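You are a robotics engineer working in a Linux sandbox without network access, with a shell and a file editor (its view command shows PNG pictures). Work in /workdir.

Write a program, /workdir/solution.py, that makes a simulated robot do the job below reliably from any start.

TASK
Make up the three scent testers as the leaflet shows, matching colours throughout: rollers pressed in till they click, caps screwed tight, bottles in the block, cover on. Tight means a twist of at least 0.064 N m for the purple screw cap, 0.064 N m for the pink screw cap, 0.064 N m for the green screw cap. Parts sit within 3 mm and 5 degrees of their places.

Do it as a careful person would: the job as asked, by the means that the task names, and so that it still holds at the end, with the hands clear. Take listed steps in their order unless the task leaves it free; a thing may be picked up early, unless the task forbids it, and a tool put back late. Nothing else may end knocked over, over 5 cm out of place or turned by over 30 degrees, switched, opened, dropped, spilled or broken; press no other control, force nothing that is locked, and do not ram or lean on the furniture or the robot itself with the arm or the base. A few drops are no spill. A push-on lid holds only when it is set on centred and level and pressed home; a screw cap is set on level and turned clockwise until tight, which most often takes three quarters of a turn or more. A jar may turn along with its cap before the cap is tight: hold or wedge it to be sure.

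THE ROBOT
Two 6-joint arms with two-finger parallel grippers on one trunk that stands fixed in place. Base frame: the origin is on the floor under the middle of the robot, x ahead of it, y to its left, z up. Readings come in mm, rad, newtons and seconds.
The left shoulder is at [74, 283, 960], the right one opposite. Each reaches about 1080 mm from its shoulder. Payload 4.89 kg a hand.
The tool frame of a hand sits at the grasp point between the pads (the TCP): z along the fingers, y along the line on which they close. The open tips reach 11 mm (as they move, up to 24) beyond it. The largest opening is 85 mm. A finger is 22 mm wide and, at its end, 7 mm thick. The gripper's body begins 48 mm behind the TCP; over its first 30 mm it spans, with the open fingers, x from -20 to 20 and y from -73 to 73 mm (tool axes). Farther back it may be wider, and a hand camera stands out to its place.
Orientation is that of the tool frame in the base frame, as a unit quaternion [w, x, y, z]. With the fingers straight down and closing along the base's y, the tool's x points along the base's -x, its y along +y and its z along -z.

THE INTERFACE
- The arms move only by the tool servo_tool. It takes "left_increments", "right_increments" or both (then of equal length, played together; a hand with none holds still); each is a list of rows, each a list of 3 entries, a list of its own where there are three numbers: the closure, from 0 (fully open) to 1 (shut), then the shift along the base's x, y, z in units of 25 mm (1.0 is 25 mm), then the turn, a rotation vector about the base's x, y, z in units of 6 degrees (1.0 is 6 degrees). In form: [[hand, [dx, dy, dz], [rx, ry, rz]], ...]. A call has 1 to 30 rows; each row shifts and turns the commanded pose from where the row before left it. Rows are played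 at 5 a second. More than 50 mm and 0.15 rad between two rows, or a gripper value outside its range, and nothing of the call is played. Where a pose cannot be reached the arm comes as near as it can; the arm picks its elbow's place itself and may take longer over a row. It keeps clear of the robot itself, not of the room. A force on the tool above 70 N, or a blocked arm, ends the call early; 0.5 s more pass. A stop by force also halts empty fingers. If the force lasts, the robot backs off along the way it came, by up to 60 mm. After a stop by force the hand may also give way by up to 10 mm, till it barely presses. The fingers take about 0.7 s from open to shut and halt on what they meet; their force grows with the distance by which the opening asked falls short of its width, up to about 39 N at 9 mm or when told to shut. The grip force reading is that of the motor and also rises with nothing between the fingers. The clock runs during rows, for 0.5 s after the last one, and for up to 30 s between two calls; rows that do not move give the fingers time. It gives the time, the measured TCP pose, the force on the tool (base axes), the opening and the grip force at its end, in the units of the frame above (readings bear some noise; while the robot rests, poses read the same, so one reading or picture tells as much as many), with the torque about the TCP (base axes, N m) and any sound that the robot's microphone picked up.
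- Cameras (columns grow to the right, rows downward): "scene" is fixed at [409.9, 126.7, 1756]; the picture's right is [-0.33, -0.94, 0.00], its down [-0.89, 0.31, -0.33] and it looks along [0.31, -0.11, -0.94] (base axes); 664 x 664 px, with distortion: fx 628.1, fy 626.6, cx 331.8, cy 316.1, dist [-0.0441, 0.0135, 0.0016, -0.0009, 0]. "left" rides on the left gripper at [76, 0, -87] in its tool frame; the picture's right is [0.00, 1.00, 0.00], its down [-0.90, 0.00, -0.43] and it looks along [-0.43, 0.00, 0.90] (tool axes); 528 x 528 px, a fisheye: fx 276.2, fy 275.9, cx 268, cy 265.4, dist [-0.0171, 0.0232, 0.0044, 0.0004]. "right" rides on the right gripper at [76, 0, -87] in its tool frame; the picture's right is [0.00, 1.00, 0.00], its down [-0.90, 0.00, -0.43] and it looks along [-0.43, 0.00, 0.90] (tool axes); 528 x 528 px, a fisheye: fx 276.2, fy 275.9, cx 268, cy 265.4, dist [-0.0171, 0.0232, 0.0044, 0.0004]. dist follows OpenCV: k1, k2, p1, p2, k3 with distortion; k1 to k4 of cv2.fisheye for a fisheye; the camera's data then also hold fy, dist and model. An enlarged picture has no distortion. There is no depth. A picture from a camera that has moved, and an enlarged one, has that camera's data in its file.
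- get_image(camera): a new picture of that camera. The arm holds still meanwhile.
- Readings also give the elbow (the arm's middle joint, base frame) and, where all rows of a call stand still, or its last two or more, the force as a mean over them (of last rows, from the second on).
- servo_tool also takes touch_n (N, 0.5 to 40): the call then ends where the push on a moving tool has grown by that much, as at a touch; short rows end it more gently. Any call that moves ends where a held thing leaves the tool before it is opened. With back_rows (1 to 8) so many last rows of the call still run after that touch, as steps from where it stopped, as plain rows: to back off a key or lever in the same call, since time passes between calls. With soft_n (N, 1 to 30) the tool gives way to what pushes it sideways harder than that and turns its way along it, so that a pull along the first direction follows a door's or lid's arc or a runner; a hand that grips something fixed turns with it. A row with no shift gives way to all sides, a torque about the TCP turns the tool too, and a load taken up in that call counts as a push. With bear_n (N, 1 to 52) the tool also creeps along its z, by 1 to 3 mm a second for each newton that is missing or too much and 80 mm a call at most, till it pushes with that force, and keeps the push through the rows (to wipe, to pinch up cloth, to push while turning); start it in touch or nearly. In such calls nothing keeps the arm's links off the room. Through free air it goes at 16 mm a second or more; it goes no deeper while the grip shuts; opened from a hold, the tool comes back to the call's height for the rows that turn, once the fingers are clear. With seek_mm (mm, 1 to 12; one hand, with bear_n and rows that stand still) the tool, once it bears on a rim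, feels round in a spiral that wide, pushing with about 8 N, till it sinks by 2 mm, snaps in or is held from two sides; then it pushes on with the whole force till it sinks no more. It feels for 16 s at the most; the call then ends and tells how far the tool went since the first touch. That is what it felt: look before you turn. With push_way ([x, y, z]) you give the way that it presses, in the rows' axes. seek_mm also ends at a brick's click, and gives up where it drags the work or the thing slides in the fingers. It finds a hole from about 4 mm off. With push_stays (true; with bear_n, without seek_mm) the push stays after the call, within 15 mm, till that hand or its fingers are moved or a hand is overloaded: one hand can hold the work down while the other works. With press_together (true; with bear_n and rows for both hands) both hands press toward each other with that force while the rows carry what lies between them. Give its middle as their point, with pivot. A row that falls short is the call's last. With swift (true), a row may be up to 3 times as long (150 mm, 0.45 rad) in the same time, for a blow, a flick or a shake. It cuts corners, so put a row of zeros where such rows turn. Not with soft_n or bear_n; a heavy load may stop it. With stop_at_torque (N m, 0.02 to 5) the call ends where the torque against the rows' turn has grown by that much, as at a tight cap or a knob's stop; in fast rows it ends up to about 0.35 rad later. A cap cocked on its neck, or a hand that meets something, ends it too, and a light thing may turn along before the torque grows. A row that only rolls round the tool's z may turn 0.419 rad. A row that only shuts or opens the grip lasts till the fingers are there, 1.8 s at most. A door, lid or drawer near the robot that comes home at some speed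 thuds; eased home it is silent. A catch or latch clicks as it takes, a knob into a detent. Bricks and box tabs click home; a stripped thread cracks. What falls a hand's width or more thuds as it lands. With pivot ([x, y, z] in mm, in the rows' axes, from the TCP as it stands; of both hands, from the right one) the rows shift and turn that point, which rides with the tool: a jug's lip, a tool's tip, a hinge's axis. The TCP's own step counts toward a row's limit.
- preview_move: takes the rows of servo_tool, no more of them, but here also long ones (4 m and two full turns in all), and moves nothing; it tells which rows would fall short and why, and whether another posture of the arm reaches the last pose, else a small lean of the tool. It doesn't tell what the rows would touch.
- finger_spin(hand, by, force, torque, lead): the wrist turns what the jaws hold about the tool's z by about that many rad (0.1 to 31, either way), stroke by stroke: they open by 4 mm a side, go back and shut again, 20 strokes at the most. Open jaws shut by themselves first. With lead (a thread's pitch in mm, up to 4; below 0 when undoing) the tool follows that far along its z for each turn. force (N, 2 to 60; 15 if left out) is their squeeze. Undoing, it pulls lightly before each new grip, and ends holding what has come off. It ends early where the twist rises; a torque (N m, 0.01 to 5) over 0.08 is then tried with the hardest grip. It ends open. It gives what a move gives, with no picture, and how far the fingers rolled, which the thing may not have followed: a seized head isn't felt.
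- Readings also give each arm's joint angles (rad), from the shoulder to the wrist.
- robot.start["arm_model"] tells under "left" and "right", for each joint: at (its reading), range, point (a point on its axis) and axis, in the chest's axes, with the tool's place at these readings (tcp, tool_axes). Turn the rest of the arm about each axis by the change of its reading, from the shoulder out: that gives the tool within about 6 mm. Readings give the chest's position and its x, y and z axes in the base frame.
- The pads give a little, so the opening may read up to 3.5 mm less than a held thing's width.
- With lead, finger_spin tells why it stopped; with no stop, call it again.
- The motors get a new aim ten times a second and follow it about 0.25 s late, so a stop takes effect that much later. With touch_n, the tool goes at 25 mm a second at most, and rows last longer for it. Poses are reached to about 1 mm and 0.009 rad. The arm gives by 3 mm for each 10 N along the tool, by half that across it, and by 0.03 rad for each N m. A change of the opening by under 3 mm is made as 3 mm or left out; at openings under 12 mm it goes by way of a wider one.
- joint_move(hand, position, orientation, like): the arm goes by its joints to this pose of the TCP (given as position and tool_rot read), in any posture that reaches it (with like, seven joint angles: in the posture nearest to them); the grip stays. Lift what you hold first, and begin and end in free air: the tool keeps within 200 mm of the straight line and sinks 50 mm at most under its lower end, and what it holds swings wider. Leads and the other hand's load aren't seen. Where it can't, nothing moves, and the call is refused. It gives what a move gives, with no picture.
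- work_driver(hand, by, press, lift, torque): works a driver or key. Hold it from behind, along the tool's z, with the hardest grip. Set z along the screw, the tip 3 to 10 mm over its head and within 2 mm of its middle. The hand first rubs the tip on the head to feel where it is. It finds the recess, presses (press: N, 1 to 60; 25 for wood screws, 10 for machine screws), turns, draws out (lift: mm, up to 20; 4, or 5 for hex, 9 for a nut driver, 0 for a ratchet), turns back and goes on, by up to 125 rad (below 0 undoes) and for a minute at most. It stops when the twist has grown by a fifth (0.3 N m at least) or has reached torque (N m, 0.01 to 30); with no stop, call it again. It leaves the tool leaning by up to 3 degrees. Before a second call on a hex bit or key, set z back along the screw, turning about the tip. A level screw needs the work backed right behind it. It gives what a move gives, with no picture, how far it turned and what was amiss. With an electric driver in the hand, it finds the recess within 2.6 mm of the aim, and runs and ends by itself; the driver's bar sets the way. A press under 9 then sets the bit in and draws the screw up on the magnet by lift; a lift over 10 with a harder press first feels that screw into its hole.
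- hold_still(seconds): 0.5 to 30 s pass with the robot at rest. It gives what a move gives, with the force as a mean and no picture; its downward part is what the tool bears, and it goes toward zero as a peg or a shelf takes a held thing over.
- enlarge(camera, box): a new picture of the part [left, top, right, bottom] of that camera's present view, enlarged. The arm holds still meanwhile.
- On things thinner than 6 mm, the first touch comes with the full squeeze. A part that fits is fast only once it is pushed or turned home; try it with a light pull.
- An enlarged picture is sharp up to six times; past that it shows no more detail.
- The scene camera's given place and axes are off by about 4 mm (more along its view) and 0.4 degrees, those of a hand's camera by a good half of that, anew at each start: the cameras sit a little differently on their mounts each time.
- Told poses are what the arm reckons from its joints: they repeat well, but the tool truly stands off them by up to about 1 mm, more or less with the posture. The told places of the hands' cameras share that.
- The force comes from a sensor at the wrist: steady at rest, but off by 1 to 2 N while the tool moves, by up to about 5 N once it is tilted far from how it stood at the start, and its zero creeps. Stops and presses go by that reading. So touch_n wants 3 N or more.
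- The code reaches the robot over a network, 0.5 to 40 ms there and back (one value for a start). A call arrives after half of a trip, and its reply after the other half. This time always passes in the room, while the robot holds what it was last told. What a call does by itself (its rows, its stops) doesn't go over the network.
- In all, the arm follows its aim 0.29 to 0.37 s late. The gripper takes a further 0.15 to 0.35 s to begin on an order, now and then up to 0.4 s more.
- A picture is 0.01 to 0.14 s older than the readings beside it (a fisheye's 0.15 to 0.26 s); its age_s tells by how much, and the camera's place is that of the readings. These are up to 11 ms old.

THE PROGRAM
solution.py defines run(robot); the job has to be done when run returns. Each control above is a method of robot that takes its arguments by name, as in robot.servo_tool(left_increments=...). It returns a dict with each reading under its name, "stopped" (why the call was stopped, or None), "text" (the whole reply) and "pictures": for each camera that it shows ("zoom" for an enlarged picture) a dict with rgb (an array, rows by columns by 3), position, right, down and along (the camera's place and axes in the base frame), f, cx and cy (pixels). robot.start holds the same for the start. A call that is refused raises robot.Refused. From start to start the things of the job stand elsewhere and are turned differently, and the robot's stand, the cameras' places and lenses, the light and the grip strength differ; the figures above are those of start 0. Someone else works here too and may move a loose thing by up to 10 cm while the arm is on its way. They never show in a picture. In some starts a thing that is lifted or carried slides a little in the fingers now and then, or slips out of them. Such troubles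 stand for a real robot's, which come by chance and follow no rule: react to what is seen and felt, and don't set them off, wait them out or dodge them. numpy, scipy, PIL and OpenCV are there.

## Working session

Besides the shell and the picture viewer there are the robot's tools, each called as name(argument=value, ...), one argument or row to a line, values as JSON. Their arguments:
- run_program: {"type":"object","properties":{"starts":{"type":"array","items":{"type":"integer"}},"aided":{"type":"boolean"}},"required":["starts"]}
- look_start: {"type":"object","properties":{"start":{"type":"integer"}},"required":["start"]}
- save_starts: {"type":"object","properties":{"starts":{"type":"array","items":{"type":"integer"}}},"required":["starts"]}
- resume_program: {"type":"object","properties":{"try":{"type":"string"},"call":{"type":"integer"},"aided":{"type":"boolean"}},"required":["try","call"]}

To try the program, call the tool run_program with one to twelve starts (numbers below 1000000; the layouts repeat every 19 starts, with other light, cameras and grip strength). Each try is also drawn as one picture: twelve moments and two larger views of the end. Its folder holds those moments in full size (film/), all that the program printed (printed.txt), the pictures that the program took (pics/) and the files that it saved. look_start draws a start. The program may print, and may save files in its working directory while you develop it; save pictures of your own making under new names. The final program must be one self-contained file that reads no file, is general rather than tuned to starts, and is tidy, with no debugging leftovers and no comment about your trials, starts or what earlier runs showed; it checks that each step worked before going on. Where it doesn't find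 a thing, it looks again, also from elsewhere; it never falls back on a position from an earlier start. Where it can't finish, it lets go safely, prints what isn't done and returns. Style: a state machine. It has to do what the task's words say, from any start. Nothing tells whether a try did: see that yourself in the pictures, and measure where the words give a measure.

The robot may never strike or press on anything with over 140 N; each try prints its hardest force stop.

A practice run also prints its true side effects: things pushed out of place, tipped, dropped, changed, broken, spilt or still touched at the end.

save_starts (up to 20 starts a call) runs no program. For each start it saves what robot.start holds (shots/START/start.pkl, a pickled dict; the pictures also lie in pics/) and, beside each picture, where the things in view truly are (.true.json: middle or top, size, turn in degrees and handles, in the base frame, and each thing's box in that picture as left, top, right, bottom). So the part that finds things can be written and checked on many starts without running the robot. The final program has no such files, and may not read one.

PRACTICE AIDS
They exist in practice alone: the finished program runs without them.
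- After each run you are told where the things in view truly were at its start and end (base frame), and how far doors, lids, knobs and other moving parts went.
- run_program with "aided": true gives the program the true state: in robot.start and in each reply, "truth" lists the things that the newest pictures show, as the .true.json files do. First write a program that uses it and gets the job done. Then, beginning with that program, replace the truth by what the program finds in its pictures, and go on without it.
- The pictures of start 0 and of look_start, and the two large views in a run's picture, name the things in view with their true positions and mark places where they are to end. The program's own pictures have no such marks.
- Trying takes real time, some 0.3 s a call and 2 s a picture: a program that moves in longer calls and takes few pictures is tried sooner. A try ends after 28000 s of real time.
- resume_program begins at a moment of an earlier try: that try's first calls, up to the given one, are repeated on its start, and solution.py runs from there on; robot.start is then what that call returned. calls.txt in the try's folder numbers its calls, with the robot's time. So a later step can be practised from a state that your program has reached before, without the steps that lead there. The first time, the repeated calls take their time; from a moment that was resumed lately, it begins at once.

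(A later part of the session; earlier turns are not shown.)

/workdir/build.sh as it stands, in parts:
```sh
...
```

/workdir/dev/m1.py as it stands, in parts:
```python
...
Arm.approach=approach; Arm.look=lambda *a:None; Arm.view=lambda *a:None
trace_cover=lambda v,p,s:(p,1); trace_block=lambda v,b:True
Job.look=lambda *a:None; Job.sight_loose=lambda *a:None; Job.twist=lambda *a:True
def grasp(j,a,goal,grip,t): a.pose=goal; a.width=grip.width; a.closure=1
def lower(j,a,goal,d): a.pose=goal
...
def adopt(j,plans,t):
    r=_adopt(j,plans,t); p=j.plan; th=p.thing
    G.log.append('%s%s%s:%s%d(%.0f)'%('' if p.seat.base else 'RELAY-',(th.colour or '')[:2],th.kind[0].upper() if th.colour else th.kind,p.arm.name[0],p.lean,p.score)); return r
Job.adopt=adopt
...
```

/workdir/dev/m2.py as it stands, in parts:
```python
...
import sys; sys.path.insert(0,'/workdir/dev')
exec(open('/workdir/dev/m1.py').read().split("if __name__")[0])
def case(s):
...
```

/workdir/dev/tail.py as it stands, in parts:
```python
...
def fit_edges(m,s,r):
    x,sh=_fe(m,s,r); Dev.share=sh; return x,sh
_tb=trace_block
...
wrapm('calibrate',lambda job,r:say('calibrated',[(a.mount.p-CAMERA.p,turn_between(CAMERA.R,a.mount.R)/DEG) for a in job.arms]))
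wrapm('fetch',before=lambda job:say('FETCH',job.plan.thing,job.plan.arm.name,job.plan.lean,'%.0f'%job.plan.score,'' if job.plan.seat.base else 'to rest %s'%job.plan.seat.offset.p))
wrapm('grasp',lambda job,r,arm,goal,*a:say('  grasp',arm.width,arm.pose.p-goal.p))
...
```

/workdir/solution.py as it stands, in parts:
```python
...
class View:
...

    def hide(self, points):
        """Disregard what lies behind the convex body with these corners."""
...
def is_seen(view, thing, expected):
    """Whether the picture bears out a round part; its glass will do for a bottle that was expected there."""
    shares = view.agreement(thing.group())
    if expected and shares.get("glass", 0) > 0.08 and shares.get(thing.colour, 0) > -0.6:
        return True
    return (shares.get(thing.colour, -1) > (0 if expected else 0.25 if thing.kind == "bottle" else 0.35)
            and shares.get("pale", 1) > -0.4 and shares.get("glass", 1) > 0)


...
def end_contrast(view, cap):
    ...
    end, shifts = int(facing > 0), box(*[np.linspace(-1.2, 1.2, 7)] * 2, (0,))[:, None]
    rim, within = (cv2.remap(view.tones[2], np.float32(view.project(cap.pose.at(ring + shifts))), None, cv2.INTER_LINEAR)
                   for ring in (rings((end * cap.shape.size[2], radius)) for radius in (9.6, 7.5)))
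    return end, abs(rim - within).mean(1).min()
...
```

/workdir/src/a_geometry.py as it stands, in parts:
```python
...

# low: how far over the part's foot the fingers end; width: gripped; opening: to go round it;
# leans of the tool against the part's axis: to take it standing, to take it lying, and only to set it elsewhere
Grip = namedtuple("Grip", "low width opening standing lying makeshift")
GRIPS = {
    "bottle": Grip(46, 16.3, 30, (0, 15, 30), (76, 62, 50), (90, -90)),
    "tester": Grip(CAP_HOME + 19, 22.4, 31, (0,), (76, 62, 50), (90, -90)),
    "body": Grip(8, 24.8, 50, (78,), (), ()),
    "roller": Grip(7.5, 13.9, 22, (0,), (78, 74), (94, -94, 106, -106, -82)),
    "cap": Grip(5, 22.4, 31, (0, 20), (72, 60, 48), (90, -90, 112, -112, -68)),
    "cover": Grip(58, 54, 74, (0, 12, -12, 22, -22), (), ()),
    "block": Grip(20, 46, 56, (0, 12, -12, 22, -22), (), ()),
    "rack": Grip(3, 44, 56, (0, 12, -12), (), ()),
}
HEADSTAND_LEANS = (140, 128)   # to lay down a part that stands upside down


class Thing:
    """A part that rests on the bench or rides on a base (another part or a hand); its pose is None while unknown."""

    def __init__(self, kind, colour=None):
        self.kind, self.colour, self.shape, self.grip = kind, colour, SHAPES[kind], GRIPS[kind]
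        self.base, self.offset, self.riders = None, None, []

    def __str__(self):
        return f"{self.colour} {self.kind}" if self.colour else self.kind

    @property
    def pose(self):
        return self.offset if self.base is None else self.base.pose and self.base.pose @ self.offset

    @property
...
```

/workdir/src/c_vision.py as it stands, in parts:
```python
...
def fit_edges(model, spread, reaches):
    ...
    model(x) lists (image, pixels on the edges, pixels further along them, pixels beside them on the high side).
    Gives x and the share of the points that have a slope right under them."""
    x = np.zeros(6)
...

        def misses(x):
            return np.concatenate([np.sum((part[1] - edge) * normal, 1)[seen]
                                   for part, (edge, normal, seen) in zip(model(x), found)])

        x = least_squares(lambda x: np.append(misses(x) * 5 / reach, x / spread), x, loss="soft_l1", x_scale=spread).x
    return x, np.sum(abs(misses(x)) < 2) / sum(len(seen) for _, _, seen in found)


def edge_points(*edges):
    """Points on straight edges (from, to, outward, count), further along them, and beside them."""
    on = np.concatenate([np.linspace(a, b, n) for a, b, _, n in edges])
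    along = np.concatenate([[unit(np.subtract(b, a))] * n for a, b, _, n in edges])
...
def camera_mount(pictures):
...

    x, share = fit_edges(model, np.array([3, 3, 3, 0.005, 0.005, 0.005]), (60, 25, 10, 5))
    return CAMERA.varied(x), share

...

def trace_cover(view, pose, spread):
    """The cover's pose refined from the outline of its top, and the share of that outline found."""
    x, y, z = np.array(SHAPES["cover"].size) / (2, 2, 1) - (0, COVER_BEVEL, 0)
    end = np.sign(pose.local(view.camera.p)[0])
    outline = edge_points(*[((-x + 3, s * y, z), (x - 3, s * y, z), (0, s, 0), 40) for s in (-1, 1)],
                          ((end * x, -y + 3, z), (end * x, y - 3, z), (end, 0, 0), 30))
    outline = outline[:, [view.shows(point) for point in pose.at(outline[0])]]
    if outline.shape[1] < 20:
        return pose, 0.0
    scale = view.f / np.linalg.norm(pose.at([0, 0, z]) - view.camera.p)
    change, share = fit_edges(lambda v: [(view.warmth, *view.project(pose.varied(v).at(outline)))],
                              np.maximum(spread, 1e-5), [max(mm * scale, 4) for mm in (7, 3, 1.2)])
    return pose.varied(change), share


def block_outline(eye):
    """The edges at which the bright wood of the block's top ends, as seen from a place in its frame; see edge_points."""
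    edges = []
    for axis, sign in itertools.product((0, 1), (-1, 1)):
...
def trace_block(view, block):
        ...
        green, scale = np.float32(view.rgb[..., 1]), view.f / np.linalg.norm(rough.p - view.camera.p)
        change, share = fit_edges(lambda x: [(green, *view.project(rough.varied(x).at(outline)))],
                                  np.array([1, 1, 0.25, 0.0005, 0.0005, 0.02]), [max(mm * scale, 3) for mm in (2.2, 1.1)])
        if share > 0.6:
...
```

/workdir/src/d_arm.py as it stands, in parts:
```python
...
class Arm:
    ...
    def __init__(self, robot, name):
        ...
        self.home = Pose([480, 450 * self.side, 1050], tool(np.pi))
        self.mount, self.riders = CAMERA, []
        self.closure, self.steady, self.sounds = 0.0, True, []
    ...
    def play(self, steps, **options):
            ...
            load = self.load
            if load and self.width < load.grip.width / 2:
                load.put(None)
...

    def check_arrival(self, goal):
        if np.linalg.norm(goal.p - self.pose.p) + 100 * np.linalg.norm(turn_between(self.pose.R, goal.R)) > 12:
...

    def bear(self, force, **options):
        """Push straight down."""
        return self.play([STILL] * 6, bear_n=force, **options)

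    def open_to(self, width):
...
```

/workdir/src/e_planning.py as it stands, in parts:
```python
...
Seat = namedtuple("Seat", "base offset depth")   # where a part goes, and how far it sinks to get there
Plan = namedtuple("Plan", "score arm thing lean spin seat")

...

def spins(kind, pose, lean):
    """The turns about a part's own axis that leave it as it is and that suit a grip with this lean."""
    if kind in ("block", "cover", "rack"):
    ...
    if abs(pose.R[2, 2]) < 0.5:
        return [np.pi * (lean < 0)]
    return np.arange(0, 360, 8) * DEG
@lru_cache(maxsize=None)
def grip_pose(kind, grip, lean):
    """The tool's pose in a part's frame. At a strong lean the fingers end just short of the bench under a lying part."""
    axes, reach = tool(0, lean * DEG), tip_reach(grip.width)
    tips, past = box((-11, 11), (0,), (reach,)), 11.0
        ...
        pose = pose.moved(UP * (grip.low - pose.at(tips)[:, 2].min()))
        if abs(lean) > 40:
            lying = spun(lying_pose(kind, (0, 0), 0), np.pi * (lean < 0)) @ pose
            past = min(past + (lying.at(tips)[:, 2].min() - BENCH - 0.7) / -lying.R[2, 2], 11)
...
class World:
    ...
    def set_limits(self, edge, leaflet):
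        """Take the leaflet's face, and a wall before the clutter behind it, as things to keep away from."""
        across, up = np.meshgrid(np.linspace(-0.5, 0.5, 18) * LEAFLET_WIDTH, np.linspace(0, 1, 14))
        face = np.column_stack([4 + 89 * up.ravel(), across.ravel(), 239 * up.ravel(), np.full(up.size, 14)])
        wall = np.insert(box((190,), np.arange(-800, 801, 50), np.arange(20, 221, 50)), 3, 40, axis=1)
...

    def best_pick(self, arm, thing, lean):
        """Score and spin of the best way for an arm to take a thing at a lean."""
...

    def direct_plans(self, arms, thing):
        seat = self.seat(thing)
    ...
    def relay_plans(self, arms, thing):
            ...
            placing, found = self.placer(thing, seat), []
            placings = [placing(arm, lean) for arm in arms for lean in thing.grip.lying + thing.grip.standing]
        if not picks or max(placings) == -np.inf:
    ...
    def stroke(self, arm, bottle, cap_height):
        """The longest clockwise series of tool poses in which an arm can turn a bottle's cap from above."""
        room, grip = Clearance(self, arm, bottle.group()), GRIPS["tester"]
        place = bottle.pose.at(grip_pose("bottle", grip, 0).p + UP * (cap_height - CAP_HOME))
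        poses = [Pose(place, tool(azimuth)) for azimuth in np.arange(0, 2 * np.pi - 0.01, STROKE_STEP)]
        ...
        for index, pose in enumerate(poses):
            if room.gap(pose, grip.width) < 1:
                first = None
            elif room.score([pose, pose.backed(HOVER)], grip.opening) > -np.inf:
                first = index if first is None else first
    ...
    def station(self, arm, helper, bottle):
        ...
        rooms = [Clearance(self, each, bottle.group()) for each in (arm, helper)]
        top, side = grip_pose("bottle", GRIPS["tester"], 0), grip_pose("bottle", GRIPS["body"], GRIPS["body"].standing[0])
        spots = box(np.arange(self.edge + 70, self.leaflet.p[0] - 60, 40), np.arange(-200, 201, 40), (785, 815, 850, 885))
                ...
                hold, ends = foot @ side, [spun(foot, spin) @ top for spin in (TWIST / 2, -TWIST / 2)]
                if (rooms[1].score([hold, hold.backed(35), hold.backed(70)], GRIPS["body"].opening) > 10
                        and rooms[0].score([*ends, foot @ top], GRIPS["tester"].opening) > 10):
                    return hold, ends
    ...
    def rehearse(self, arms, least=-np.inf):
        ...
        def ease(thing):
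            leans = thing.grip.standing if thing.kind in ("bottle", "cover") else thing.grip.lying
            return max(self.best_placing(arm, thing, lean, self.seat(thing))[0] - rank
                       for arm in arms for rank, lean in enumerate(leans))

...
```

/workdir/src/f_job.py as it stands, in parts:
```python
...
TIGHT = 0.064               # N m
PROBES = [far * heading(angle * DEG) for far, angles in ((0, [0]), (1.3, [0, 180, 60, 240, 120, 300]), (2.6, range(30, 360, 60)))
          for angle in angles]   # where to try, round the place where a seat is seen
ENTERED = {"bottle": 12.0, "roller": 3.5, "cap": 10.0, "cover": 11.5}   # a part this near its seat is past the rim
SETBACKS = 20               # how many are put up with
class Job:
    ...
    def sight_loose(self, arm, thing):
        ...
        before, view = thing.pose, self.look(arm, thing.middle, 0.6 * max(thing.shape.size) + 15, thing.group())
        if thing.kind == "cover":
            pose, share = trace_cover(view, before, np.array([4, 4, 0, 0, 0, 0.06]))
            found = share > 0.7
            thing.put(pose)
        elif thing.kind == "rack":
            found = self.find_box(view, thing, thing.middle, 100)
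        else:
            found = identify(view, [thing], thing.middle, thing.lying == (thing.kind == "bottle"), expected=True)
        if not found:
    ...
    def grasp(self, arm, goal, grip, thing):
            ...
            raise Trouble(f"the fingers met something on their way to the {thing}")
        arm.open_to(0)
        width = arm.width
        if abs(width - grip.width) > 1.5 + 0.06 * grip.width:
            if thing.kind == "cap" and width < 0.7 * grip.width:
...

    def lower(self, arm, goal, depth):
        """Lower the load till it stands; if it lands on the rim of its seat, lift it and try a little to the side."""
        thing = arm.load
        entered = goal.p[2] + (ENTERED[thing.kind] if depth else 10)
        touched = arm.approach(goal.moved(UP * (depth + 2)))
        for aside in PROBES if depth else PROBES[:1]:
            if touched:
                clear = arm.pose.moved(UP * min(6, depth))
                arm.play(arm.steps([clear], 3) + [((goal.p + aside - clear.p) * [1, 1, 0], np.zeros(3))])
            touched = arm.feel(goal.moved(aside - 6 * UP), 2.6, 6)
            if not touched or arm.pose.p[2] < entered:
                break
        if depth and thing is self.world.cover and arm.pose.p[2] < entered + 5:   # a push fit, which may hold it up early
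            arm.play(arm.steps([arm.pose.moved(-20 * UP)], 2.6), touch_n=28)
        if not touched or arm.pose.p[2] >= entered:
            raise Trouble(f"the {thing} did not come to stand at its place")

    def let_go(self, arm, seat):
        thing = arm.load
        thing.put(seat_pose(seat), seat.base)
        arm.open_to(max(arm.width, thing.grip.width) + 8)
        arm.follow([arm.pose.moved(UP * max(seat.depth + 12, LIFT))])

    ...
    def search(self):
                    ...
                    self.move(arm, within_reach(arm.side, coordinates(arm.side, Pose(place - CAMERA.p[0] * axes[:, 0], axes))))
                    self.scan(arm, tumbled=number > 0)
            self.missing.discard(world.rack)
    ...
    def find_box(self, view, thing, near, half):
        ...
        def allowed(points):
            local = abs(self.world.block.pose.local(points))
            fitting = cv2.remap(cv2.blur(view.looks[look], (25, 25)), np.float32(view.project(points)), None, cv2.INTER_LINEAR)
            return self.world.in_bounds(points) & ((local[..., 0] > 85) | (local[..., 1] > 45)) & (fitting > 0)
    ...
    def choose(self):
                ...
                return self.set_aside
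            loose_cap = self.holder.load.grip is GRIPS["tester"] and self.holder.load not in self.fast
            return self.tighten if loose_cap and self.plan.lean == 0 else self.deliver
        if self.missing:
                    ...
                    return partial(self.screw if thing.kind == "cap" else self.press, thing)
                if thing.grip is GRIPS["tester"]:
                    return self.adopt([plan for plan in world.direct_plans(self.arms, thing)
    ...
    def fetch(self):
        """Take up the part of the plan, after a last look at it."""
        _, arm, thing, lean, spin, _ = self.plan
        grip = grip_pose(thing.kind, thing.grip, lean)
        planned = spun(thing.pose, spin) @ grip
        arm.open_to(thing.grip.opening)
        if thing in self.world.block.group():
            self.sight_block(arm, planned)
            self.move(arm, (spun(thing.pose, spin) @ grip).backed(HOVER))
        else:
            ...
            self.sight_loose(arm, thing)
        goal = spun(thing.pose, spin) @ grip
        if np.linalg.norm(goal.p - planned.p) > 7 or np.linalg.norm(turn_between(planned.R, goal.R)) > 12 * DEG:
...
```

```bash
cd /workdir && cp -r src /tmp/src_before_refactor && python3 - <<'E'
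exec(open('/workdir/dev/ed.py').read())
between(A,'# low: how far over the part','\n\nclass Thing:','''# low: how far over the part's foot the fingers end; width: gripped; opening: to go round it;
# lean: of the tool against the part's axis, in degrees; endwise: whether the fingers close along that axis
Grip = namedtuple("Grip", "low width opening lean endwise", defaults=[False])
# those that take a standing and a lying part to its seat; those that only lay down a lying or an upturned one anew
Grips = namedtuple("Grips", "standing lying makeshift upturned", defaults=[(), (), ()])


def grips(low, width, opening, leans, endwise=False):
    return tuple(Grip(low, width, opening, lean, endwise) for lean in leans)


TOP_GRIP, BODY_GRIP = Grip(CAP_HOME + 19, 22.4, 31, 0), Grip(8, 24.8, 50, 78)   # on a tester's cap and on its bottle
BY_THE_LABEL = grips(14, 24.8, 34, (90, -90, 62, -62, 120, -120))
ENDWISE = (90, -90, 116, -116, 64, -64)
GRIPS = {
    "bottle": Grips(grips(46, 16.3, 30, (0, 15, 30)), grips(46, 16.3, 30, (76, 62, 50)),
                    BY_THE_LABEL + grips(46, 16.3, 30, (90, -90))),
    "tester": Grips((TOP_GRIP,), grips(*TOP_GRIP[:3], (76, 62, 50)), BY_THE_LABEL + grips(*TOP_GRIP[:3], (90, -90))),
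    "roller": Grips(grips(7.5, 13.9, 22, (0,)), grips(7.5, 13.9, 22, (84, 78, 74)),
                    grips(7.5, 13.9, 22, (94, -94, 106, -106, -82, 124, -124)) + grips(0, 13.9, 22, (62, -62))
                    + grips(11.7, 23, 31, ENDWISE, True),
                    grips(7.5, 13.9, 22, (140, 128))),
    "cap": Grips(grips(5, 22.4, 31, (0, 20)), grips(5, 22.4, 31, (72, 60, 48)),
                 grips(5, 22.4, 31, (90, -90, 112, -112, -68, 130, -130, -50)) + grips(15.5, 30.7, 39, ENDWISE, True),
                 grips(5, 22.4, 31, (140, 128))),
    "cover": Grips(grips(58, 54, 74, (0, 12, -12, 22, -22))),
    "block": Grips(grips(20, 46, 56, (0, 12, -12, 22, -22))),
    "rack": Grips(grips(3, 44, 56, (0, 12, -12))),
}
''')
sub(A,'self.kind, self.colour, self.shape, self.grip = kind, colour, SHAPES[kind], GRIPS[kind]','self.kind, self.colour, self.shape, self.grips = kind, colour, SHAPES[kind], GRIPS[kind]')
# arm
sub(D,'self.mount, self.riders = CAMERA, []','self.mount, self.riders, self.grip = CAMERA, [], None')
sub(D,'self.width < load.grip.width / 2','self.width < self.grip.width / 2')
sub(D,'''    def check_arrival(self, goal):''','''    def rise(self, height):
        """Go straight up from where the hand may be pressing on something."""
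        goal = self.pose.moved(height * UP)
        self.play(self.steps([goal], 16))
        self.follow([goal])

    def check_arrival(self, goal):''')
sub(D,'''    def bear(self, force, **options):
        """Push straight down."""
        return self.play([STILL] * 6, bear_n=force, **options)
''','''    def bear(self, force):
        """Push along the fingers."""
        self.play([STILL] * 6, bear_n=force)
''')
# planning
sub(E,'"score arm thing lean spin seat"','"score arm thing grip spin seat"')
sub(E,'''def spins(kind, pose, lean):
    """The turns about a part's own axis that leave it as it is and that suit a grip with this lean."""''','''def spins(kind, pose, grip):
    """The turns about a part's own axis that leave it as it is and that suit a grip."""''')
sub(E,'return [np.pi * (lean < 0)]','return [np.pi * (grip.lean < 0)]')
sub(E,'def grip_pose(kind, grip, lean):','def grip_pose(kind, grip):')
sub(E,'axes, reach = tool(0, lean * DEG), tip_reach(grip.width)','axes, reach = turn([grip.endwise * np.pi / 2, 0, 0]) @ tool(0, grip.lean * DEG), tip_reach(grip.width)')
sub(E,'if abs(lean) > 40:','if abs(grip.lean) > 40:')
sub(E,'np.pi * (lean < 0)) @ pose','np.pi * (grip.lean < 0)) @ pose')
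between(E,'    def best_pick(self','    def direct_plans','''    def best_pick(self, arm, thing, grip):
        """Score and spin of the best way for an arm to take a thing with a grip."""
        room = Clearance(self, arm, [thing] if thing is self.block else thing.group())

        def score(spin):
            pose = spun(thing.pose, spin) @ grip_pose(thing.kind, grip)
            ease = room.score([pose, pose.backed(HOVER), pose.backed(HOVER / 3), pose.moved(LIFT * UP)], grip.opening)
            sight = np.linspace(pose.backed(HOVER).at(CAMERA.p), thing.middle, 14)[:-2]
            return ease - 5 * (ease > -np.inf and room.between(np.insert(sight, 3, 12, axis=1)) < 0)

        return max((score(spin), spin) for spin in spins(thing.kind, thing.pose, grip))

    def best_placing(self, arm, thing, grip, seat):
        """Score and spin of the best way for an arm to put a thing, held with a grip, on a seat."""
        target = [] if seat.base in (None, self.block) else seat.base.group()
        room = Clearance(self, arm, thing.group() + target)

        def score(spin):
            pose = spun(seat_pose(seat), spin) @ grip_pose(thing.kind, grip)
            return room.score([pose, pose.moved(UP * max(seat.depth + 12, LIFT))], grip.width + 8)

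        return max((score(spin), spin) for spin in spins(thing.kind, seat_pose(seat), grip))

    def picks(self, arms, thing, makeshift=False):
        """The ways to take a thing as it is now, as plans without a seat."""
        if thing.lying:
            options = thing.grips.lying + thing.grips.makeshift * makeshift
        else:
            options = thing.grips.standing if thing.pose.R[2, 2] > 0 else thing.grips.upturned * makeshift
        ways = [(arm, grip, *self.best_pick(arm, thing, grip), rank) for arm in arms for rank, grip in enumerate(options)]
        return [Plan(score - 1.5 * rank, arm, thing, grip, spin, None)
                for arm, grip, score, spin, rank in ways if score > -np.inf]

    def plans(self, picks, seat, placing):
        """Those picks that can be completed on a seat; placing(arm, grip) gives the score of that."""
        plans = [pick._replace(score=pick.score + placing(pick.arm, pick.grip), seat=seat) for pick in picks]
        return [plan for plan in plans if plan.score > -np.inf]

    def placer(self, thing, seat):
        return lru_cache(maxsize=None)(lambda arm, grip: self.best_placing(arm, thing, grip, seat)[0])

''')
sub(E,'[placing(arm, lean) for arm in arms for lean in thing.grip.lying + thing.grip.standing]','[placing(arm, grip) for arm in arms for grip in thing.grips.lying + thing.grips.standing]')
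sub(E,'''        room, grip = Clearance(self, arm, bottle.group()), GRIPS["tester"]
        place = bottle.pose.at(grip_pose("bottle", grip, 0).p''','''        room = Clearance(self, arm, bottle.group())
        place = bottle.pose.at(grip_pose("bottle", TOP_GRIP).p''')
sub(E,'room.gap(pose, grip.width) < 1','room.gap(pose, TOP_GRIP.width) < 1')
sub(E,'room.score([pose, pose.backed(HOVER)], grip.opening)','room.score([pose, pose.backed(HOVER)], TOP_GRIP.opening)')
sub(E,'top, side = grip_pose("bottle", GRIPS["tester"], 0), grip_pose("bottle", GRIPS["body"], GRIPS["body"].standing[0])','top, side = grip_pose("bottle", TOP_GRIP), grip_pose("bottle", BODY_GRIP)')
sub(E,'GRIPS["body"].opening','BODY_GRIP.opening'); sub(E,'GRIPS["tester"].opening','TOP_GRIP.opening')
sub(E,'''            leans = thing.grip.standing if thing.kind in ("bottle", "cover") else thing.grip.lying
            return max(self.best_placing(arm, thing, lean, self.seat(thing))[0] - rank
                       for arm in arms for rank, lean in enumerate(leans))''','''            options = thing.grips.standing if thing.kind in ("bottle", "cover") else thing.grips.lying[-3 + (thing.kind == "roller"):]
            return max(self.best_placing(arm, thing, grip, self.seat(thing))[0] - rank
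                       for arm in arms for rank, grip in enumerate(options))''')
sub(E,'''face = np.column_stack([4 + 89 * up.ravel(), across.ravel(), 239 * up.ravel(), np.full(up.size, 14)])''',
'''depth = np.interp(up.ravel(), (0, 0.3, 1), (17, 36, 99))
        face = np.column_stack([depth, across.ravel(), 239 * up.ravel(), np.full(up.size, 20)])''')
sub(E,'np.linspace(-0.5, 0.5, 18) * LEAFLET_WIDTH, np.linspace(0, 1, 14)','np.linspace(-0.48, 0.48, 18) * LEAFLET_WIDTH, np.linspace(0, 0.98, 14)')
# job
sub(F,'''        arm.open_to(max(arm.width, thing.grip.width) + 8)
        arm.follow([arm.pose.moved(UP * max(seat.depth + 12, LIFT))])''','''        arm.open_to(max(arm.width, arm.grip.width) + 8)
        arm.rise(max(seat.depth + 12, LIFT))''')
sub(F,'''            loose_cap = self.holder.load.grip is GRIPS["tester"] and self.holder.load not in self.fast
            return self.tighten if loose_cap and self.plan.lean == 0 else self.deliver''','''            return self.tighten if self.plan.grip == TOP_GRIP and self.plan.thing not in self.fast else self.deliver''')
sub(F,'if thing.grip is GRIPS["tester"]:','if thing.grips is GRIPS["tester"]:')
sub(F,'''        _, arm, thing, lean, spin, _ = self.plan
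        grip = grip_pose(thing.kind, thing.grip, lean)
        planned = spun(thing.pose, spin) @ grip
        arm.open_to(thing.grip.opening)''','''        _, arm, thing, grip, spin, _ = self.plan
        hold = grip_pose(thing.kind, grip)
        planned = spun(thing.pose, spin) @ hold
        arm.open_to(grip.opening)''')
sub(F,'self.move(arm, (spun(thing.pose, spin) @ grip).backed(HOVER))','self.move(arm, (spun(thing.pose, spin) @ hold).backed(HOVER))')
sub(F,'        goal = spun(thing.pose, spin) @ grip\n','        goal = spun(thing.pose, spin) @ hold\n')
sub(F,'self.grasp(arm, goal, thing.grip, thing)','self.grasp(arm, goal, grip, thing)')
sub(F,'arm.pose.R) @ grip.inverse(), arm)','arm.pose.R) @ hold.inverse(), arm)')
sub(F,'''        arm.open_to(0)
        width = arm.width
''','''        arm.open_to(0)
        arm.grip, width = grip, arm.width
''')
sub(F,'''(_, arm, thing, lean, _, seat) = self.world, self.plan
        score, spin = world.best_placing(arm, thing, lean, seat)''','''(_, arm, thing, grip, _, seat) = self.world, self.plan
        score, spin = world.best_placing(arm, thing, grip, seat)''')
sub(F,'_, arm, thing, lean, _, _ = self.plan','_, arm, thing, grip, _, _ = self.plan')
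sub(F,'self.world.best_placing(arm, thing, lean, Seat(None, pose, 0))','self.world.best_placing(arm, thing, grip, Seat(None, pose, 0))')
sub(F,'''        arm.play(arm.steps([arm.pose.moved(LIFT * UP)], 12))
        arm.follow([goal.moved(LIFT * UP)])
''','''        arm.rise(LIFT)
''')
sub(F,'world, bottle, grip = self.world, cap.base, GRIPS["tester"]','world, bottle, grip = self.world, cap.base, TOP_GRIP')
sub(F,'bottle.grip = grip','bottle.grips = GRIPS["tester"]')
sub(F,'helper, body = self.other(arm), GRIPS["body"]','helper = self.other(arm)')
s=open(F).read().replace('body.opening','BODY_GRIP.opening').replace('hold, body, bottle','hold, BODY_GRIP, bottle').replace('bottle.grip.opening','TOP_GRIP.opening'); open(F,'w').write(s)
sub(T,'job.plan.lean','job.plan.grip.lean,"endwise"*job.plan.grip.endwise')
m='/workdir/dev/m1.py'
sub(m,"p.arm.name[0],p.lean,p.score","p.arm.name[0]+'e'*p.grip.endwise,p.grip.lean,p.score")
sub(m,"a.pose=goal; a.width=grip.width;","a.pose=goal; a.grip=grip; a.width=grip.width;")
E
grep -n "\.grip\b\|lean\b" src/[d-f]*.py | cut -c1-150; ./build.sh; export OMP_NUM_THREADS=1; python3 dev/m2.py "[12, 63, 65, 82, 86, 88,155]" v > /tmp/o1 2>&1 & python3 dev/m2.py "[165, 168, 177, 181, 186, 188, 192, 197]" v > /tmp/o2 2>&1; wait; cat /tmp/o1 /tmp/o2 | cut -c1-200
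```

```text
src/d_arm.py:15:        self.mount, self.riders, self.grip = CAMERA, [], None
src/d_arm.py:49:            if load and self.width < self.grip.width / 2:
src/e_planning.py:26:        return [np.pi * (grip.lean < 0)]
src/e_planning.py:32:    """The tool's pose in a part's frame. At a strong lean the fingers end just short of the bench under a lying part."""
src/e_planning.py:33:    axes, reach = turn([grip.endwise * np.pi / 2, 0, 0]) @ tool(0, grip.lean * DEG), tip_reach(grip.width)
src/e_planning.py:38:        if abs(grip.lean) > 40:
src/e_planning.py:39:            lying = spun(lying_pose(kind, (0, 0), 0), np.pi * (grip.lean < 0)) @ pose
src/e_planning.py:171:        plans = [pick._replace(score=pick.score + placing(pick.arm, pick.grip), seat=seat) for pick in picks]
src/f_job.py:87:        arm.grip, width = grip, arm.width
src/f_job.py:114:        arm.open_to(max(arm.width, arm.grip.width) + 8)
src/f_job.py:227:            return self.tighten if self.plan.grip == TOP_GRIP and self.plan.thing not in self.fast else self.deliver
1754 solution.py
12 FAIL there is no way to han green roller at [850. -21.] yaw 68 up -0 leaflet [-13. -34.] near block 19 
63 ok pink roller at [716. -43.] yaw 35 up -0 leaflet [-232.  -36.] near purple roller 9 RELAY-block:l0(19) RELAY-piR:l124(22) piR:r74(18)
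65 FAIL there is no way to han green roller at [916.  76.] yaw 48 up -0 leaflet [-21. -46.] near block 45 
82 ok green cap at [930.  32.] yaw 82 up 0 leaflet [-21.  33.] near block 53 RELAY-block:l12(20) RELAY-block:l0(16) RELAY-grC:re116(19) grC:l72(25)
86 ok purple roller at [936.  55.] yaw 31 up -0 leaflet [-62.  39.] near green cap 22 RELAY-block:l0(22) RELAY-puR:le116(21) puR:r78(24)
88 FAIL there is no way to han pink roller at [ 859. -152.] yaw 87 up -0 leaflet [ -11. -164.] near rack 31 
155 ok pink cap at [ 794. -118.] yaw -64 up 0 leaflet [ -94. -192.] near rack 13 RELAY-piC:re90(30) piC:l72(24)
3 of 7 [12, 65, 88]
165 FAIL there is no way to han purple roller at [879. 140.] yaw -133 up -0 leaflet [-24.  22.] near block 26 
168 FAIL there is no way to han green cap at [ 711. -198.] yaw 81 up 0 leaflet [ -81. -243.] near rack 0 
177 ok green roller at [927.  23.] yaw -93 up -0 leaflet [-29.  -2.] near block 31 RELAY-block:l12(22) RELAY-grR:le-116(16) grR:l74(22)
181 ok purple roller at [935. -14.] yaw -46 up -0 leaflet [-68. -44.] near green cap 18 RELAY-block:l12(22) RELAY-puR:re-116(24) puR:r78(24)
186 ok purple roller at [837.  53.] yaw 2 up -0 leaflet [-96.  -7.] near block 20 RELAY-block:l0(21) RELAY-puR:le90(32) puR:r84(26)
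188 FAIL there is no way to han purple bottle at [ 829. -165.] yaw 178 up 0 leaflet [ -69. -140.] near rack 1 
192 ok pink bottle at [ 857. -164.] yaw 52 up 0 leaflet [-51. -57.] near green roller 47 RELAY-piB:r-90(32) piB:l0(26)
197 FAIL there is no way to han pink roller at [834. 111.] yaw -84 up -0 leaflet [-11.  90.] near block 27 
4 of 8 [165, 168, 188, 197]
```

```bash
cd /workdir && python3 - <<'E'
exec(open('/workdir/dev/ed.py').read())
sub(E,'thing.grips.lying[-3 + (thing.kind == "roller"):]','thing.grips.lying')
sub(E,'self.seat(thing))[0] - rank\n','self.seat(thing))[0] - rank / 2\n')
E
export OMP_NUM_THREADS=1; python3 dev/m1.py "range(0,10)" v > /tmp/o1 2>&1 & python3 dev/m1.py "range(10,19)" v > /tmp/o2 2>&1; wait; cat /tmp/o1 /tmp/o2 | python3 -c "
import sys,re
for l in sys.stdin:
    w=l.split(); print(w[0],w[1],' '.join(x for x in w[3:] if 'R:' in x or 'RELAY' in x or '<<' in x))"
```

```text
0 14s piR:r74(18) grR:l78(24) puR:r84(23)
1 13s grR:r84(22) RELAY-piR:r-94(43) piR:r78(24) puR:l84(26)
2 14s piR:r84(12) puR:r78(22) grR:r84(24)
3 16s piR:r78(22) puR:l78(24) RELAY-grR:l94(45) grR:r84(26) RELAY-grC:l90(46)
4 18s RELAY-block:r12(23) RELAY-piR:r106(27) piR:r78(17) puR:l78(24) grR:r84(21) RELAY-grC:le90(34)
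5 15s puR:r78(23) piR:r84(26) grR:r84(24)
6 19s RELAY-block:l12(14) piR:r78(19) RELAY-grR:l-94(36) grR:l74(22) puR:r78(24) RELAY-puC:r90(45)
7 15s puR:r74(17) piR:r74(14) grR:r74(21)
8 12s puR:r78(22) piR:l78(24) grR:l78(24)
9 12s grR:r78(18) piR:r78(17) puR:r78(17)
10 17s RELAY-block:l12(22) RELAY-grC:l60(50) piR:r78(22) grR:r74(21) puR:r78(23)
11 13s piR:l74(20) puR:l78(10) grR:r78(23)
12 18s grR:r78(24) RELAY-rack:r0(25) piR:r84(18) RELAY-puR:r-94(43) puR:r78(23) RELAY-puC:r-90(42)
13 13s piR:l74(16) puR:l78(22) RELAY-grR:r-94(42) grR:r78(23)
14 15s grR:r78(19) RELAY-piR:l84(44) piR:r74(20) puR:r84(25)
15 13s piR:l78(15) puR:r78(24) grR:l78(24)
16 15s grR:l74(22) RELAY-piR:r-94(43) piR:r84(24) puR:r84(26) RELAY-puC:l90(40)
17 13s piR:r78(15) puR:r78(14) grR:r78(22)
18 14s piR:l78(17) grR:r84(23) puR:l84(25)
```

```bash
cd /workdir && python3 - <<'E'
exec(open('/workdir/dev/ed.py').read())
sub(C,'Gives x and the share of the points that have a slope right under them."""','Gives x and, for each entry of that list, the share of its points that have a slope right under them."""')
between(C,'        def misses(x):','\n\ndef edge_points','''        def misses(x):
            return [np.sum((part[1] - edge) * normal, 1)[seen] for part, (edge, normal, seen) in zip(model(x), found)]

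        x = least_squares(lambda x: np.append(np.concatenate(misses(x)) * 5 / reach, x / spread), x,
                          loss="soft_l1", x_scale=spread).x
    return x, [np.sum(abs(miss) < 2) / len(seen) for miss, (_, _, seen) in zip(misses(x), found)]
''')
sub(C,'''    x, share = fit_edges(model, np.array([3, 3, 3, 0.005, 0.005, 0.005]), (60, 25, 10, 5))
    return CAMERA.varied(x), share''','''    x, shares = fit_edges(model, np.array([3, 3, 3, 0.005, 0.005, 0.005]), (60, 25, 10, 5))
    return CAMERA.varied(x), np.mean(shares)''')
between(C,'def trace_cover','\n\ndef block_outline','''def trace_cover(view, pose, spread):
    """The cover's pose refined from the long sides and the near end of its top; None unless all three are found."""
    x, y, z = np.array(SHAPES["cover"].size) / (2, 2, 1) - (0, COVER_BEVEL, 0)
    end = np.sign(pose.local(view.camera.p)[0])
    edges = [edge_points(((-x + 3, s * y, z), (x - 3, s * y, z), (0, s, 0), 40)) for s in (-1, 1)]
    edges.append(edge_points(((end * x, -y + 3, z), (end * x, y - 3, z), (end, 0, 0), 30)))
    edges = [edge[:, [view.shows(point) for point in pose.at(edge[0])]] for edge in edges]
    if min(edge.shape[1] for edge in edges) < 6:
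        return None
    scale = view.f / np.linalg.norm(pose.at([0, 0, z]) - view.camera.p)
    change, shares = fit_edges(lambda v: [(view.warmth, *view.project(pose.varied(v).at(edge))) for edge in edges],
                               np.maximum(spread, 1e-5), [max(mm * scale, 4) for mm in (7, 3, 1.2)])
    return pose.varied(change) if min(shares) > 0.6 else None
''')
sub(C,'''        change, share = fit_edges(lambda x: [(green, *view.project(rough.varied(x).at(outline)))],
                                  np.array''','''        change, [share] = fit_edges(lambda x: [(green, *view.project(rough.varied(x).at(outline)))],
                                    np.array''')
sub(T,'Dev.share=sh; return x,sh','Dev.share=min(sh); Dev.shares=sh; return x,sh')
E
cat > dev/h3.py <<'E'
import sys; sys.path.insert(0,'/workdir/dev')
from sh import *
import os
_fe=fit_edges
def fit_edges2(m,s,r):
    global SH; x,SH=_fe(m,s,r); return x,SH
trace_cover.__globals__['fit_edges']=fit_edges2
runs=[r for r in sorted(os.listdir('/workdir/runs')) if int(r[:3])>=int(sys.argv[1]) and os.path.exists('/workdir/runs/%s/shots.pkl'%r)]
for r in runs:
    for v in shots(r):
        t=v.things[0]
        if v.tag in('loose','held') and t.kind=='cover' and tname(t) in v.truth and t.pose:
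            T=v.truth[tname(t)]; out=[]
            sp=np.array([4,4,0,0,0,.06]) if v.tag=='loose' else np.array([1,1,3,0,0,.01])
            for al in (0,12,-12,24,-24,36,-36) if v.tag=='loose' else (0,):
                SH=[]; p=trace_cover(v,t.pose@Pose([al,0,0]),sp)
                if al==0: s0=np.round(SH,2).tolist()
                if p: out.append('%d:%s'%(al,p.local(T['centre'])[:2]))
            print(r[4:],v.tag,s0,*out)
E
OMP_NUM_THREADS=1 python3 dev/h3.py 23
```

```text
start1 loose [1.0, 1.0, 1.0] 0:[0.3 0.1] 24:[-18.9   0.1]
start1 held [1.0, 0.89, 1.0] 0:[-0.9 -0.3]
start5 loose [1.0, 1.0, 1.0] 0:[-0.1  0.4]
start5 held [1.0, 1.0, 1.0] 0:[ 0.2 -0. ]
start2 loose [1.0, 1.0, 1.0] 0:[-0.2 -0.2]
start2 held [1.0, 1.0, 1.0] 0:[-0.6 -1. ]
start3 loose [1.0, 1.0, 1.0] 0:[-0.8  0.5] 36:[-36.5   0.5]
start3 held [0.94, 1.0, 1.0] 0:[-1.   0.5]
start4 loose [1.0, 1.0, 1.0] 0:[-0.3  0.1] 12:[-9.8  0.1]
start4 held [1.0, 1.0, 1.0] 0:[ 0.2 -0.8]
start6 loose [1.0, 1.0, 1.0] 0:[0.1 0.2]
start6 held [1.0, 1.0, 0.93] 0:[-0.3  0. ]
start10 loose [1.0, 1.0, 1.0] 0:[0.2 0.9] -12:[12.8  0.9]
start10 held [0.96, 1.0, 0.97] 0:[ 0.1 -0.2]
start11 loose [1.0, 1.0, 1.0] 0:[1.1 0.1] -36:[37.7  0.2]
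start11 held [1.0, 1.0, 1.0] 0:[ 1.5 -0.7]
start12 loose [1.0, 1.0, 1.0] 0:[-0.5 -0.6] -36:[36.3 -0.6]
start12 held [1.0, 1.0, 1.0] 0:[-0.7 -0.1]
start7 loose [1.0, 1.0, 1.0] 0:[ 0.1 -0.5]
start7 held [1.0, 1.0, 1.0] 0:[-0.2  0.5]
start8 loose [1.0, 1.0, 1.0] 0:[-0.2 -0.5]
start8 held [0.83, 0.86, 1.0] 0:[0.1 0.4]
start9 loose [1.0, 1.0, 1.0] 0:[0.1 0.5] 12:[-13.9   0.5]
start0 loose [1.0, 1.0, 1.0] 0:[-0.1  0.1] 12:[-14.6   0.1] -12:[15.7  0.1] -36:[32.8  0.1]
start0 held [1.0, 0.94, 1.0] 0:[ 0.2 -0.4]
start13 loose [1.0, 1.0, 1.0] 0:[-0.4 -0.9] 12:[-13.8  -0.9] -12:[15.4 -0.9]
start13 held [0.95, 1.0, 1.0] 0:[ 0.  -1.1]
start14 loose [1.0, 1.0, 1.0] 0:[-0.7 -0.6] 12:[-10.8  -0.6]
start14 held [1.0, 1.0, 1.0] 0:[ 0.4 -0.3]
start16 loose [0.85, 0.82, 0.58] 12:[13.8  0.1] -12:[43.2  0.1] 24:[0.5 0.1] 36:[-5.8  0.1]
start16 held [0.65, 0.82, 0.27]
start18 loose [1.0, 1.0, 1.0] 0:[ 0.  -0.1] -36:[38.7 -0.1]
start18 held [1.0, 0.94, 1.0] 0:[-0.1 -0.4]
```

```bash
cd /workdir && cat > /tmp/t6.py <<'E'
exec(open('/workdir/dev/h3.py').read().split('for r in runs:')[0])
def contrast(v,p):
    x,y,z=72,26.3,78; end=np.sign(p.local(v.camera.p)[0]); out=[]
    for e in [edge_points(((-x+3,s*y,z),(x-3,s*y,z),(0,s,0),40)) for s in(-1,1)]+[edge_points(((end*x,-y+3,z),(end*x,y-3,z),(end,0,0),30))]:
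        e=e[:,[v.shows(q) for q in p.at(e[0])]]; n=e[2]-e[0]
        w=[cv2.remap(v.warmth,np.float32(v.project(p.at(e[0]+k*n)))[None],None,cv2.INTER_LINEAR) for k in(1.5,-1.5)]
        out.append(round(float(np.median(w[0]-w[1])),2))
    return out
for r in runs:
    for v in shots(r):
        t=v.things[0]
        if v.tag in('loose','held') and t.kind=='cover' and tname(t) in v.truth and t.pose:
            T=v.truth[tname(t)]; out=[]
            sp=np.array([4,4,0,0,0,.06]) if v.tag=='loose' else np.array([1,1,3,0,0,.01])
            for al in (0,12,-12,24,-24,36,-36) if v.tag=='loose' else (0,):
                p=trace_cover(v,t.pose@Pose([al,0,0]),sp)
                if p: c=contrast(v,p); out.append('%.0f:%s'%(p.local(T['centre'])[0],c if al==0 else c[2]))
            print(r[4:],v.tag,*out)
E
OMP_NUM_THREADS=1 python3 /tmp/t6.py 23
```

```text
start1 loose 0:[0.97, 1.12, 1.0] -19:0.0
start1 held -1:[1.16, 0.69, 0.85]
start5 loose -0:[0.99, 0.61, 0.72]
start5 held 0:[0.97, 0.6, 0.7]
start2 loose -0:[0.8, 1.03, 1.24]
start2 held -1:[0.8, 1.03, 0.96]
start3 loose -1:[0.92, 0.95, 1.02] -37:0.01
start3 held -1:[0.87, 0.88, 0.85]
start4 loose -0:[0.76, 0.74, 0.67] -10:0.07
start4 held 0:[0.68, 0.77, 0.58]
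start6 loose 0:[0.72, 1.06, 0.73]
start6 held -0:[0.69, 0.7, 0.86]
start10 loose 0:[0.86, 1.06, 0.98] 13:0.07
start10 held 0:[0.67, 0.61, 1.11]
start11 loose 1:[1.2, 1.23, 1.14] 38:-0.0
start11 held 1:[1.34, 0.91, 1.17]
start12 loose -1:[0.99, 0.81, 0.7] 36:0.01
start12 held -1:[1.07, 0.79, 0.89]
start7 loose 0:[1.13, 1.39, 1.02]
start7 held -0:[0.61, 1.03, 1.31]
start8 loose -0:[0.96, 1.38, 1.17]
start8 held 0:[1.5, 0.91, 1.09]
start9 loose 0:[0.79, 1.05, 0.99] -14:0.01
start0 loose -0:[0.9, 0.86, 0.98] -15:0.01 16:0.01 33:0.01
start0 held 0:[1.06, 1.03, 1.11]
start13 loose -0:[1.01, 0.82, 0.98] -14:0.02 15:0.01
start13 held 0:[0.92, 0.79, 1.01]
start14 loose -1:[0.86, 1.12, 0.88] -11:0.11
start14 held 0:[0.83, 1.04, 0.82]
start16 loose 14:0.11 43:0.01 1:0.89 -6:0.0
start16 held
start18 loose 0:[0.71, 0.84, 0.73] 39:0.01
start18 held -0:[0.78, 0.59, 0.77]
```

```bash
cd /workdir && python3 - <<'E'
exec(open('/workdir/dev/ed.py').read())
sub(C,'Gives x and, for each entry of that list, the share of its points that have a slope right under them."""','Gives x and the share of the points that have a slope right under them."""')
between(C,'        def misses(x):','\n\ndef edge_points','''        def misses(x):
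            return np.concatenate([np.sum((part[1] - edge) * normal, 1)[seen]
                                   for part, (edge, normal, seen) in zip(model(x), found)])

        x = least_squares(lambda x: np.append(misses(x) * 5 / reach, x / spread), x, loss="soft_l1", x_scale=spread).x
    return x, np.sum(abs(misses(x)) < 2) / sum(len(seen) for _, _, seen in found)
''')
sub(C,'''    x, shares = fit_edges(model, np.array([3, 3, 3, 0.005, 0.005, 0.005]), (60, 25, 10, 5))
    return CAMERA.varied(x), np.mean(shares)''','''    x, share = fit_edges(model, np.array([3, 3, 3, 0.005, 0.005, 0.005]), (60, 25, 10, 5))
    return CAMERA.varied(x), share''')
sub(C,'''        change, [share] = fit_edges(lambda x: [(green, *view.project(rough.varied(x).at(outline)))],
                                    np.array''','''        change, share = fit_edges(lambda x: [(green, *view.project(rough.varied(x).at(outline)))],
                                  np.array''')
sub(T,'Dev.share=min(sh); Dev.shares=sh; return x,sh','Dev.share=sh; return x,sh')
between(C,'    change, shares = fit_edges(lambda v: [(view.warmth','\n\ndef block_outline','''    change, _ = fit_edges(lambda v: [(view.warmth, *view.project(pose.varied(v).at(np.hstack(edges))))],
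                          np.maximum(spread, 1e-5), [max(mm * scale, 4) for mm in (7, 3, 1.2)])
    pose = pose.varied(change)
    sides = [view.sample(view.warmth, pose.at([on + 1.5 * (out - on), on - 1.5 * (out - on)])) for on, _, out in edges]
    return pose if all(np.median(outside - inside) > 0.3 for outside, inside in sides) else None
''')
sub(C,'''    def hide(self, points):''','''    def sample(self, image, points):
        """An image's values at rows and columns of points."""
        return cv2.remap(image, np.float32(self.project(points)), None, cv2.INTER_LINEAR)

    def hide(self, points):''')
sub(C,'''    rim, within = (cv2.remap(view.tones[2], np.float32(view.project(cap.pose.at(ring + shifts))), None, cv2.INTER_LINEAR)
                   for ring in (rings((end * cap.shape.size[2], radius)) for radius in (9.6, 7.5)))''',
'''    rim, within = (view.sample(view.tones[2], cap.pose.at(rings((end * cap.shape.size[2], radius)) + shifts))
                   for radius in (9.6, 7.5))''')
sub(F,'cv2.remap(cv2.blur(view.looks[look], (25, 25)), np.float32(view.project(points)), None, cv2.INTER_LINEAR)','view.sample(cv2.blur(view.looks[look], (25, 25)), points)')
sub(C,'''    shares = view.agreement(thing.group())
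    if expected and shares.get("glass", 0) > 0.08 and shares.get(thing.colour, 0) > -0.6:
        return True
''','''    shares = view.agreement(thing.group())
    if expected and shares.get("glass", 0) > 0.08 and shares.get(thing.colour, 0) > -0.6:
        return True
    if thing.kind == "bottle" and unit(view.camera.p - thing.middle) @ thing.pose.R[:, 2] > np.cos(13 * DEG):
        return False   # too little of its label shows from straight above
''')
between(F,'        if thing.kind == "cover":\n            pose, share = trace_cover','        elif thing.kind == "rack":','''        if thing.kind == "cover":
            traces = (trace_cover(view, before @ Pose([along, 0, 0]), np.array([4, 4, 0, 0, 0, 0.06]))
                      for along in (0, 10, -10, 20, -20, 30, -30, 40, -40))
            found = next(filter(None, traces), None)
            thing.put(found or before)
''')
sub(F,'identify(view, [thing], thing.middle, thing.lying == (thing.kind == "bottle"), expected=True)','identify(view, [thing], thing.middle, tumbled=True, expected=True)')
sub(F,'''            pose, share = trace_cover(arm.look(thing.pose.at([0, 0, 78]), 110), thing.pose, np.array([1, 1, 3, 0, 0, 0.01]))
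            thing.put(pose if share > 0.6 else thing.pose, arm)''','''            view = arm.look(thing.pose.at(UP * thing.shape.size[2]), 110)
            thing.put(trace_cover(view, thing.pose, np.array([1, 1, 3, 0, 0, 0.01])) or thing.pose, arm)''')
sub(F,'self.scan(arm, tumbled=number > 0)','self.scan(arm, tumbled=number > 0 or self.plan is not None)')
between(F,'PROBES = [','ENTERED =','''# where to try round the place where a seat is seen: x along the line on which the fingers close, y where a part may slide
PROBES = sorted((np.array([1.13 * i, 1.3 * (j + i % 2 / 2), 0]) for i in range(-2, 3) for j in range(-4, 4)),
                key=lambda aside: np.hypot(1.7 * aside[0], aside[1]))[:25]
''')
sub(F,'"cover": 11.5}','"cover": 9.0}')
between(F,'    def lower(self','    def let_go','''    def lower(self, arm, goal, depth):
        """Lower the load till it stands; if it lands on the rim of its seat, lift it and try a little to the side."""
        thing, axes = arm.load, turn(bearing(goal.R[:, 1]) * UP)
        touched, rims = arm.approach(goal.moved(UP * (depth + 2))), []
        for aside in (axes @ probe for probe in (PROBES if depth else PROBES[:1])):
            if touched:
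                clear = arm.pose.moved(UP * min(6, depth))
                arm.play(arm.steps([clear], 3) + [((goal.p + aside - clear.p) * [1, 1, 0], np.zeros(3))])
            touched = arm.feel(goal.moved(aside - 6 * UP), 2.6, 6)
            if depth and thing is self.world.cover and arm.pose.p[2] < goal.p[2] + 18:   # a push fit, which holds it up early
                arm.play(arm.steps([arm.pose.moved(-22 * UP)], 2.6), touch_n=20)
            if not touched:
                break
            height = arm.pose.p[2] - goal.p[2]
            if height < min(ENTERED[thing.kind] if depth else 10, max(rims, default=np.inf) - 3.8):
                return
            rims.append(height)
        raise Trouble(f"the {thing} did not come to stand at its place")

''')
sub(F,'home = arm.sounds if roller else arm.pose.p[2] < goal.p[2] + 1.5','home = arm.sounds or arm.pose.p[2] < goal.p[2] + 1.5')
sub('/workdir/dev/m1.py','trace_cover=lambda v,p,s:(p,1)','trace_cover=lambda v,p,s:p')
E
./build.sh; python3 -c "
import solution as s,numpy as np; print(np.array(s.PROBES)[:,:2].tolist().__repr__()[:600])"; sed -n '/def press/,/def screw/p' src/f_job.py
```

```text
1766 solution.py
[[0.0, 0.0], [0.0, -1.3], [0.0, 1.3], [-1.13, -0.65], [-1.13, 0.65], [1.13, -0.65], [1.13, 0.65], [0.0, -2.6], [0.0, 2.6], [-1.13, -1.9500000000000002], [-1.13, 1.9500000000000002], [1.13, -1.9500000000000002], [1.13, 1.9500000000000002], [-1.13, -3.25], [-1.13, 3.25], [1.13, -3.25], [1.13, 3.25], [-2.26, 0.0], [2.26, 0.0], [0.0, -3.9000000000000004], [0.0, 3.9000000000000004], [-2.26, -1.3], [-2.26, 1.3], [2.26, -1.3], [2.26, 1.3]]
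    def press(self, thing):
        """Press a roller in till it clicks, or the cover home, with the tips of the shut fingers."""
        arm, axes = self.world.pressing(self.arms, thing)
        tips, roller = UP * (thing.shape.size[2] + tip_reach(0)), thing.kind == "roller"
        arm.open_to(0)
        if roller:
            self.sight_block(arm, Pose(thing.pose.at(tips), axes))
        goal = Pose(thing.pose.at(tips), axes)
        self.move(arm, goal.moved(20 * UP))
        arm.sounds.clear()
        if not arm.approach(goal.moved(-6 * UP)):
            thing.put(None)
            raise Trouble(f"the {thing} is not on its seat")
        for force in (30, 50) if roller else (48,):
            if not arm.sounds:
                arm.bear(force)
        home = arm.sounds or arm.pose.p[2] < goal.p[2] + 1.5
        arm.rise(LIFT)
        if not home:
            raise Trouble(f"the {thing} did not go home")
        self.fast.add(thing)
        if roller:
            thing.put(thing.base.pose.moved(ROLLER_SEAT * UP), thing.base)
        return self.choose

    def screw(self, cap):
```

```bash
cd /workdir && python3 - <<'E'
exec(open('/workdir/dev/ed.py').read())
between(F,'        if not arm.approach(goal.moved(-6 * UP)):','        self.fast.add(thing)\n        if roller','''        if arm.approach(goal.moved(-7 * UP)):
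            for force in (30, 50) if roller else (48,):
                if not arm.sounds:
                    arm.bear(force)
        proud = arm.pose.p[2] - goal.p[2]
        arm.rise(LIFT)
        if proud < -5.5:
            thing.put(None)
            raise Trouble(f"the {thing} is not on its seat")
        if proud > 1.5 and not arm.sounds:
            raise Trouble(f"the {thing} did not go home")
''')
E
cat > dev/inject.py <<'E'

# ---- fault injection: (kind, is tester, n-th such delivery): (tilt about tool y in deg, height of foot)
SETBACKS=12
INJECT={('bottle',False,1):(60,8),('cap',False,1):(None,25),('bottle',True,2):(55,10),('roller',False,3):(None,60),('cap',False,4):(None,70)}
COUNT=Counter()
_deliver=Job.deliver
def deliver(job):
    arm=job.holder; t=arm.load; key=(t.kind,t.grips is GRIPS['tester']); COUNT[key]+=1
    what=INJECT.get((*key,COUNT[key]))
    if not what: return _deliver(job)
    tilt,h=what; print('INJECT',t,what)
    if tilt:
        for rest in job.world.rests(t,[job.world.edge+90,200*arm.side,0]):
            if job.world.is_free(t,upright(rest.p),50): break
        job.move(arm,Pose([*rest.p[:2],arm.pose.p[2]],tool(np.pi)))
        Rm=turn([0,-tilt*DEG,0]); foot=t.pose.p
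        arm.follow([Pose(foot+Rm@(arm.pose.p-foot)+UP*(BENCH+h+10-foot[2]),Rm@arm.pose.R)])
    else: arm.follow([arm.pose.moved(UP*(h-32))])
    t.put(None); arm.open_to(50); arm.open_to(50); arm.follow([arm.pose.moved(UP*40)])
    raise Trouble('injected drop')
Job.deliver=deliver
E
./build.sh; export OMP_NUM_THREADS=1; python3 dev/m1.py "range(19,29)"  > /tmp/o1 2>&1 & python3 dev/m1.py "range(29,38)"  > /tmp/o2 2>&1; wait; grep -h "<<" /tmp/o1 /tmp/o2; cat /tmp/o1 /tmp/o2 | wc -l;  cat dev/inject.py >> solution.py
```

```text
1767 solution.py
20
```

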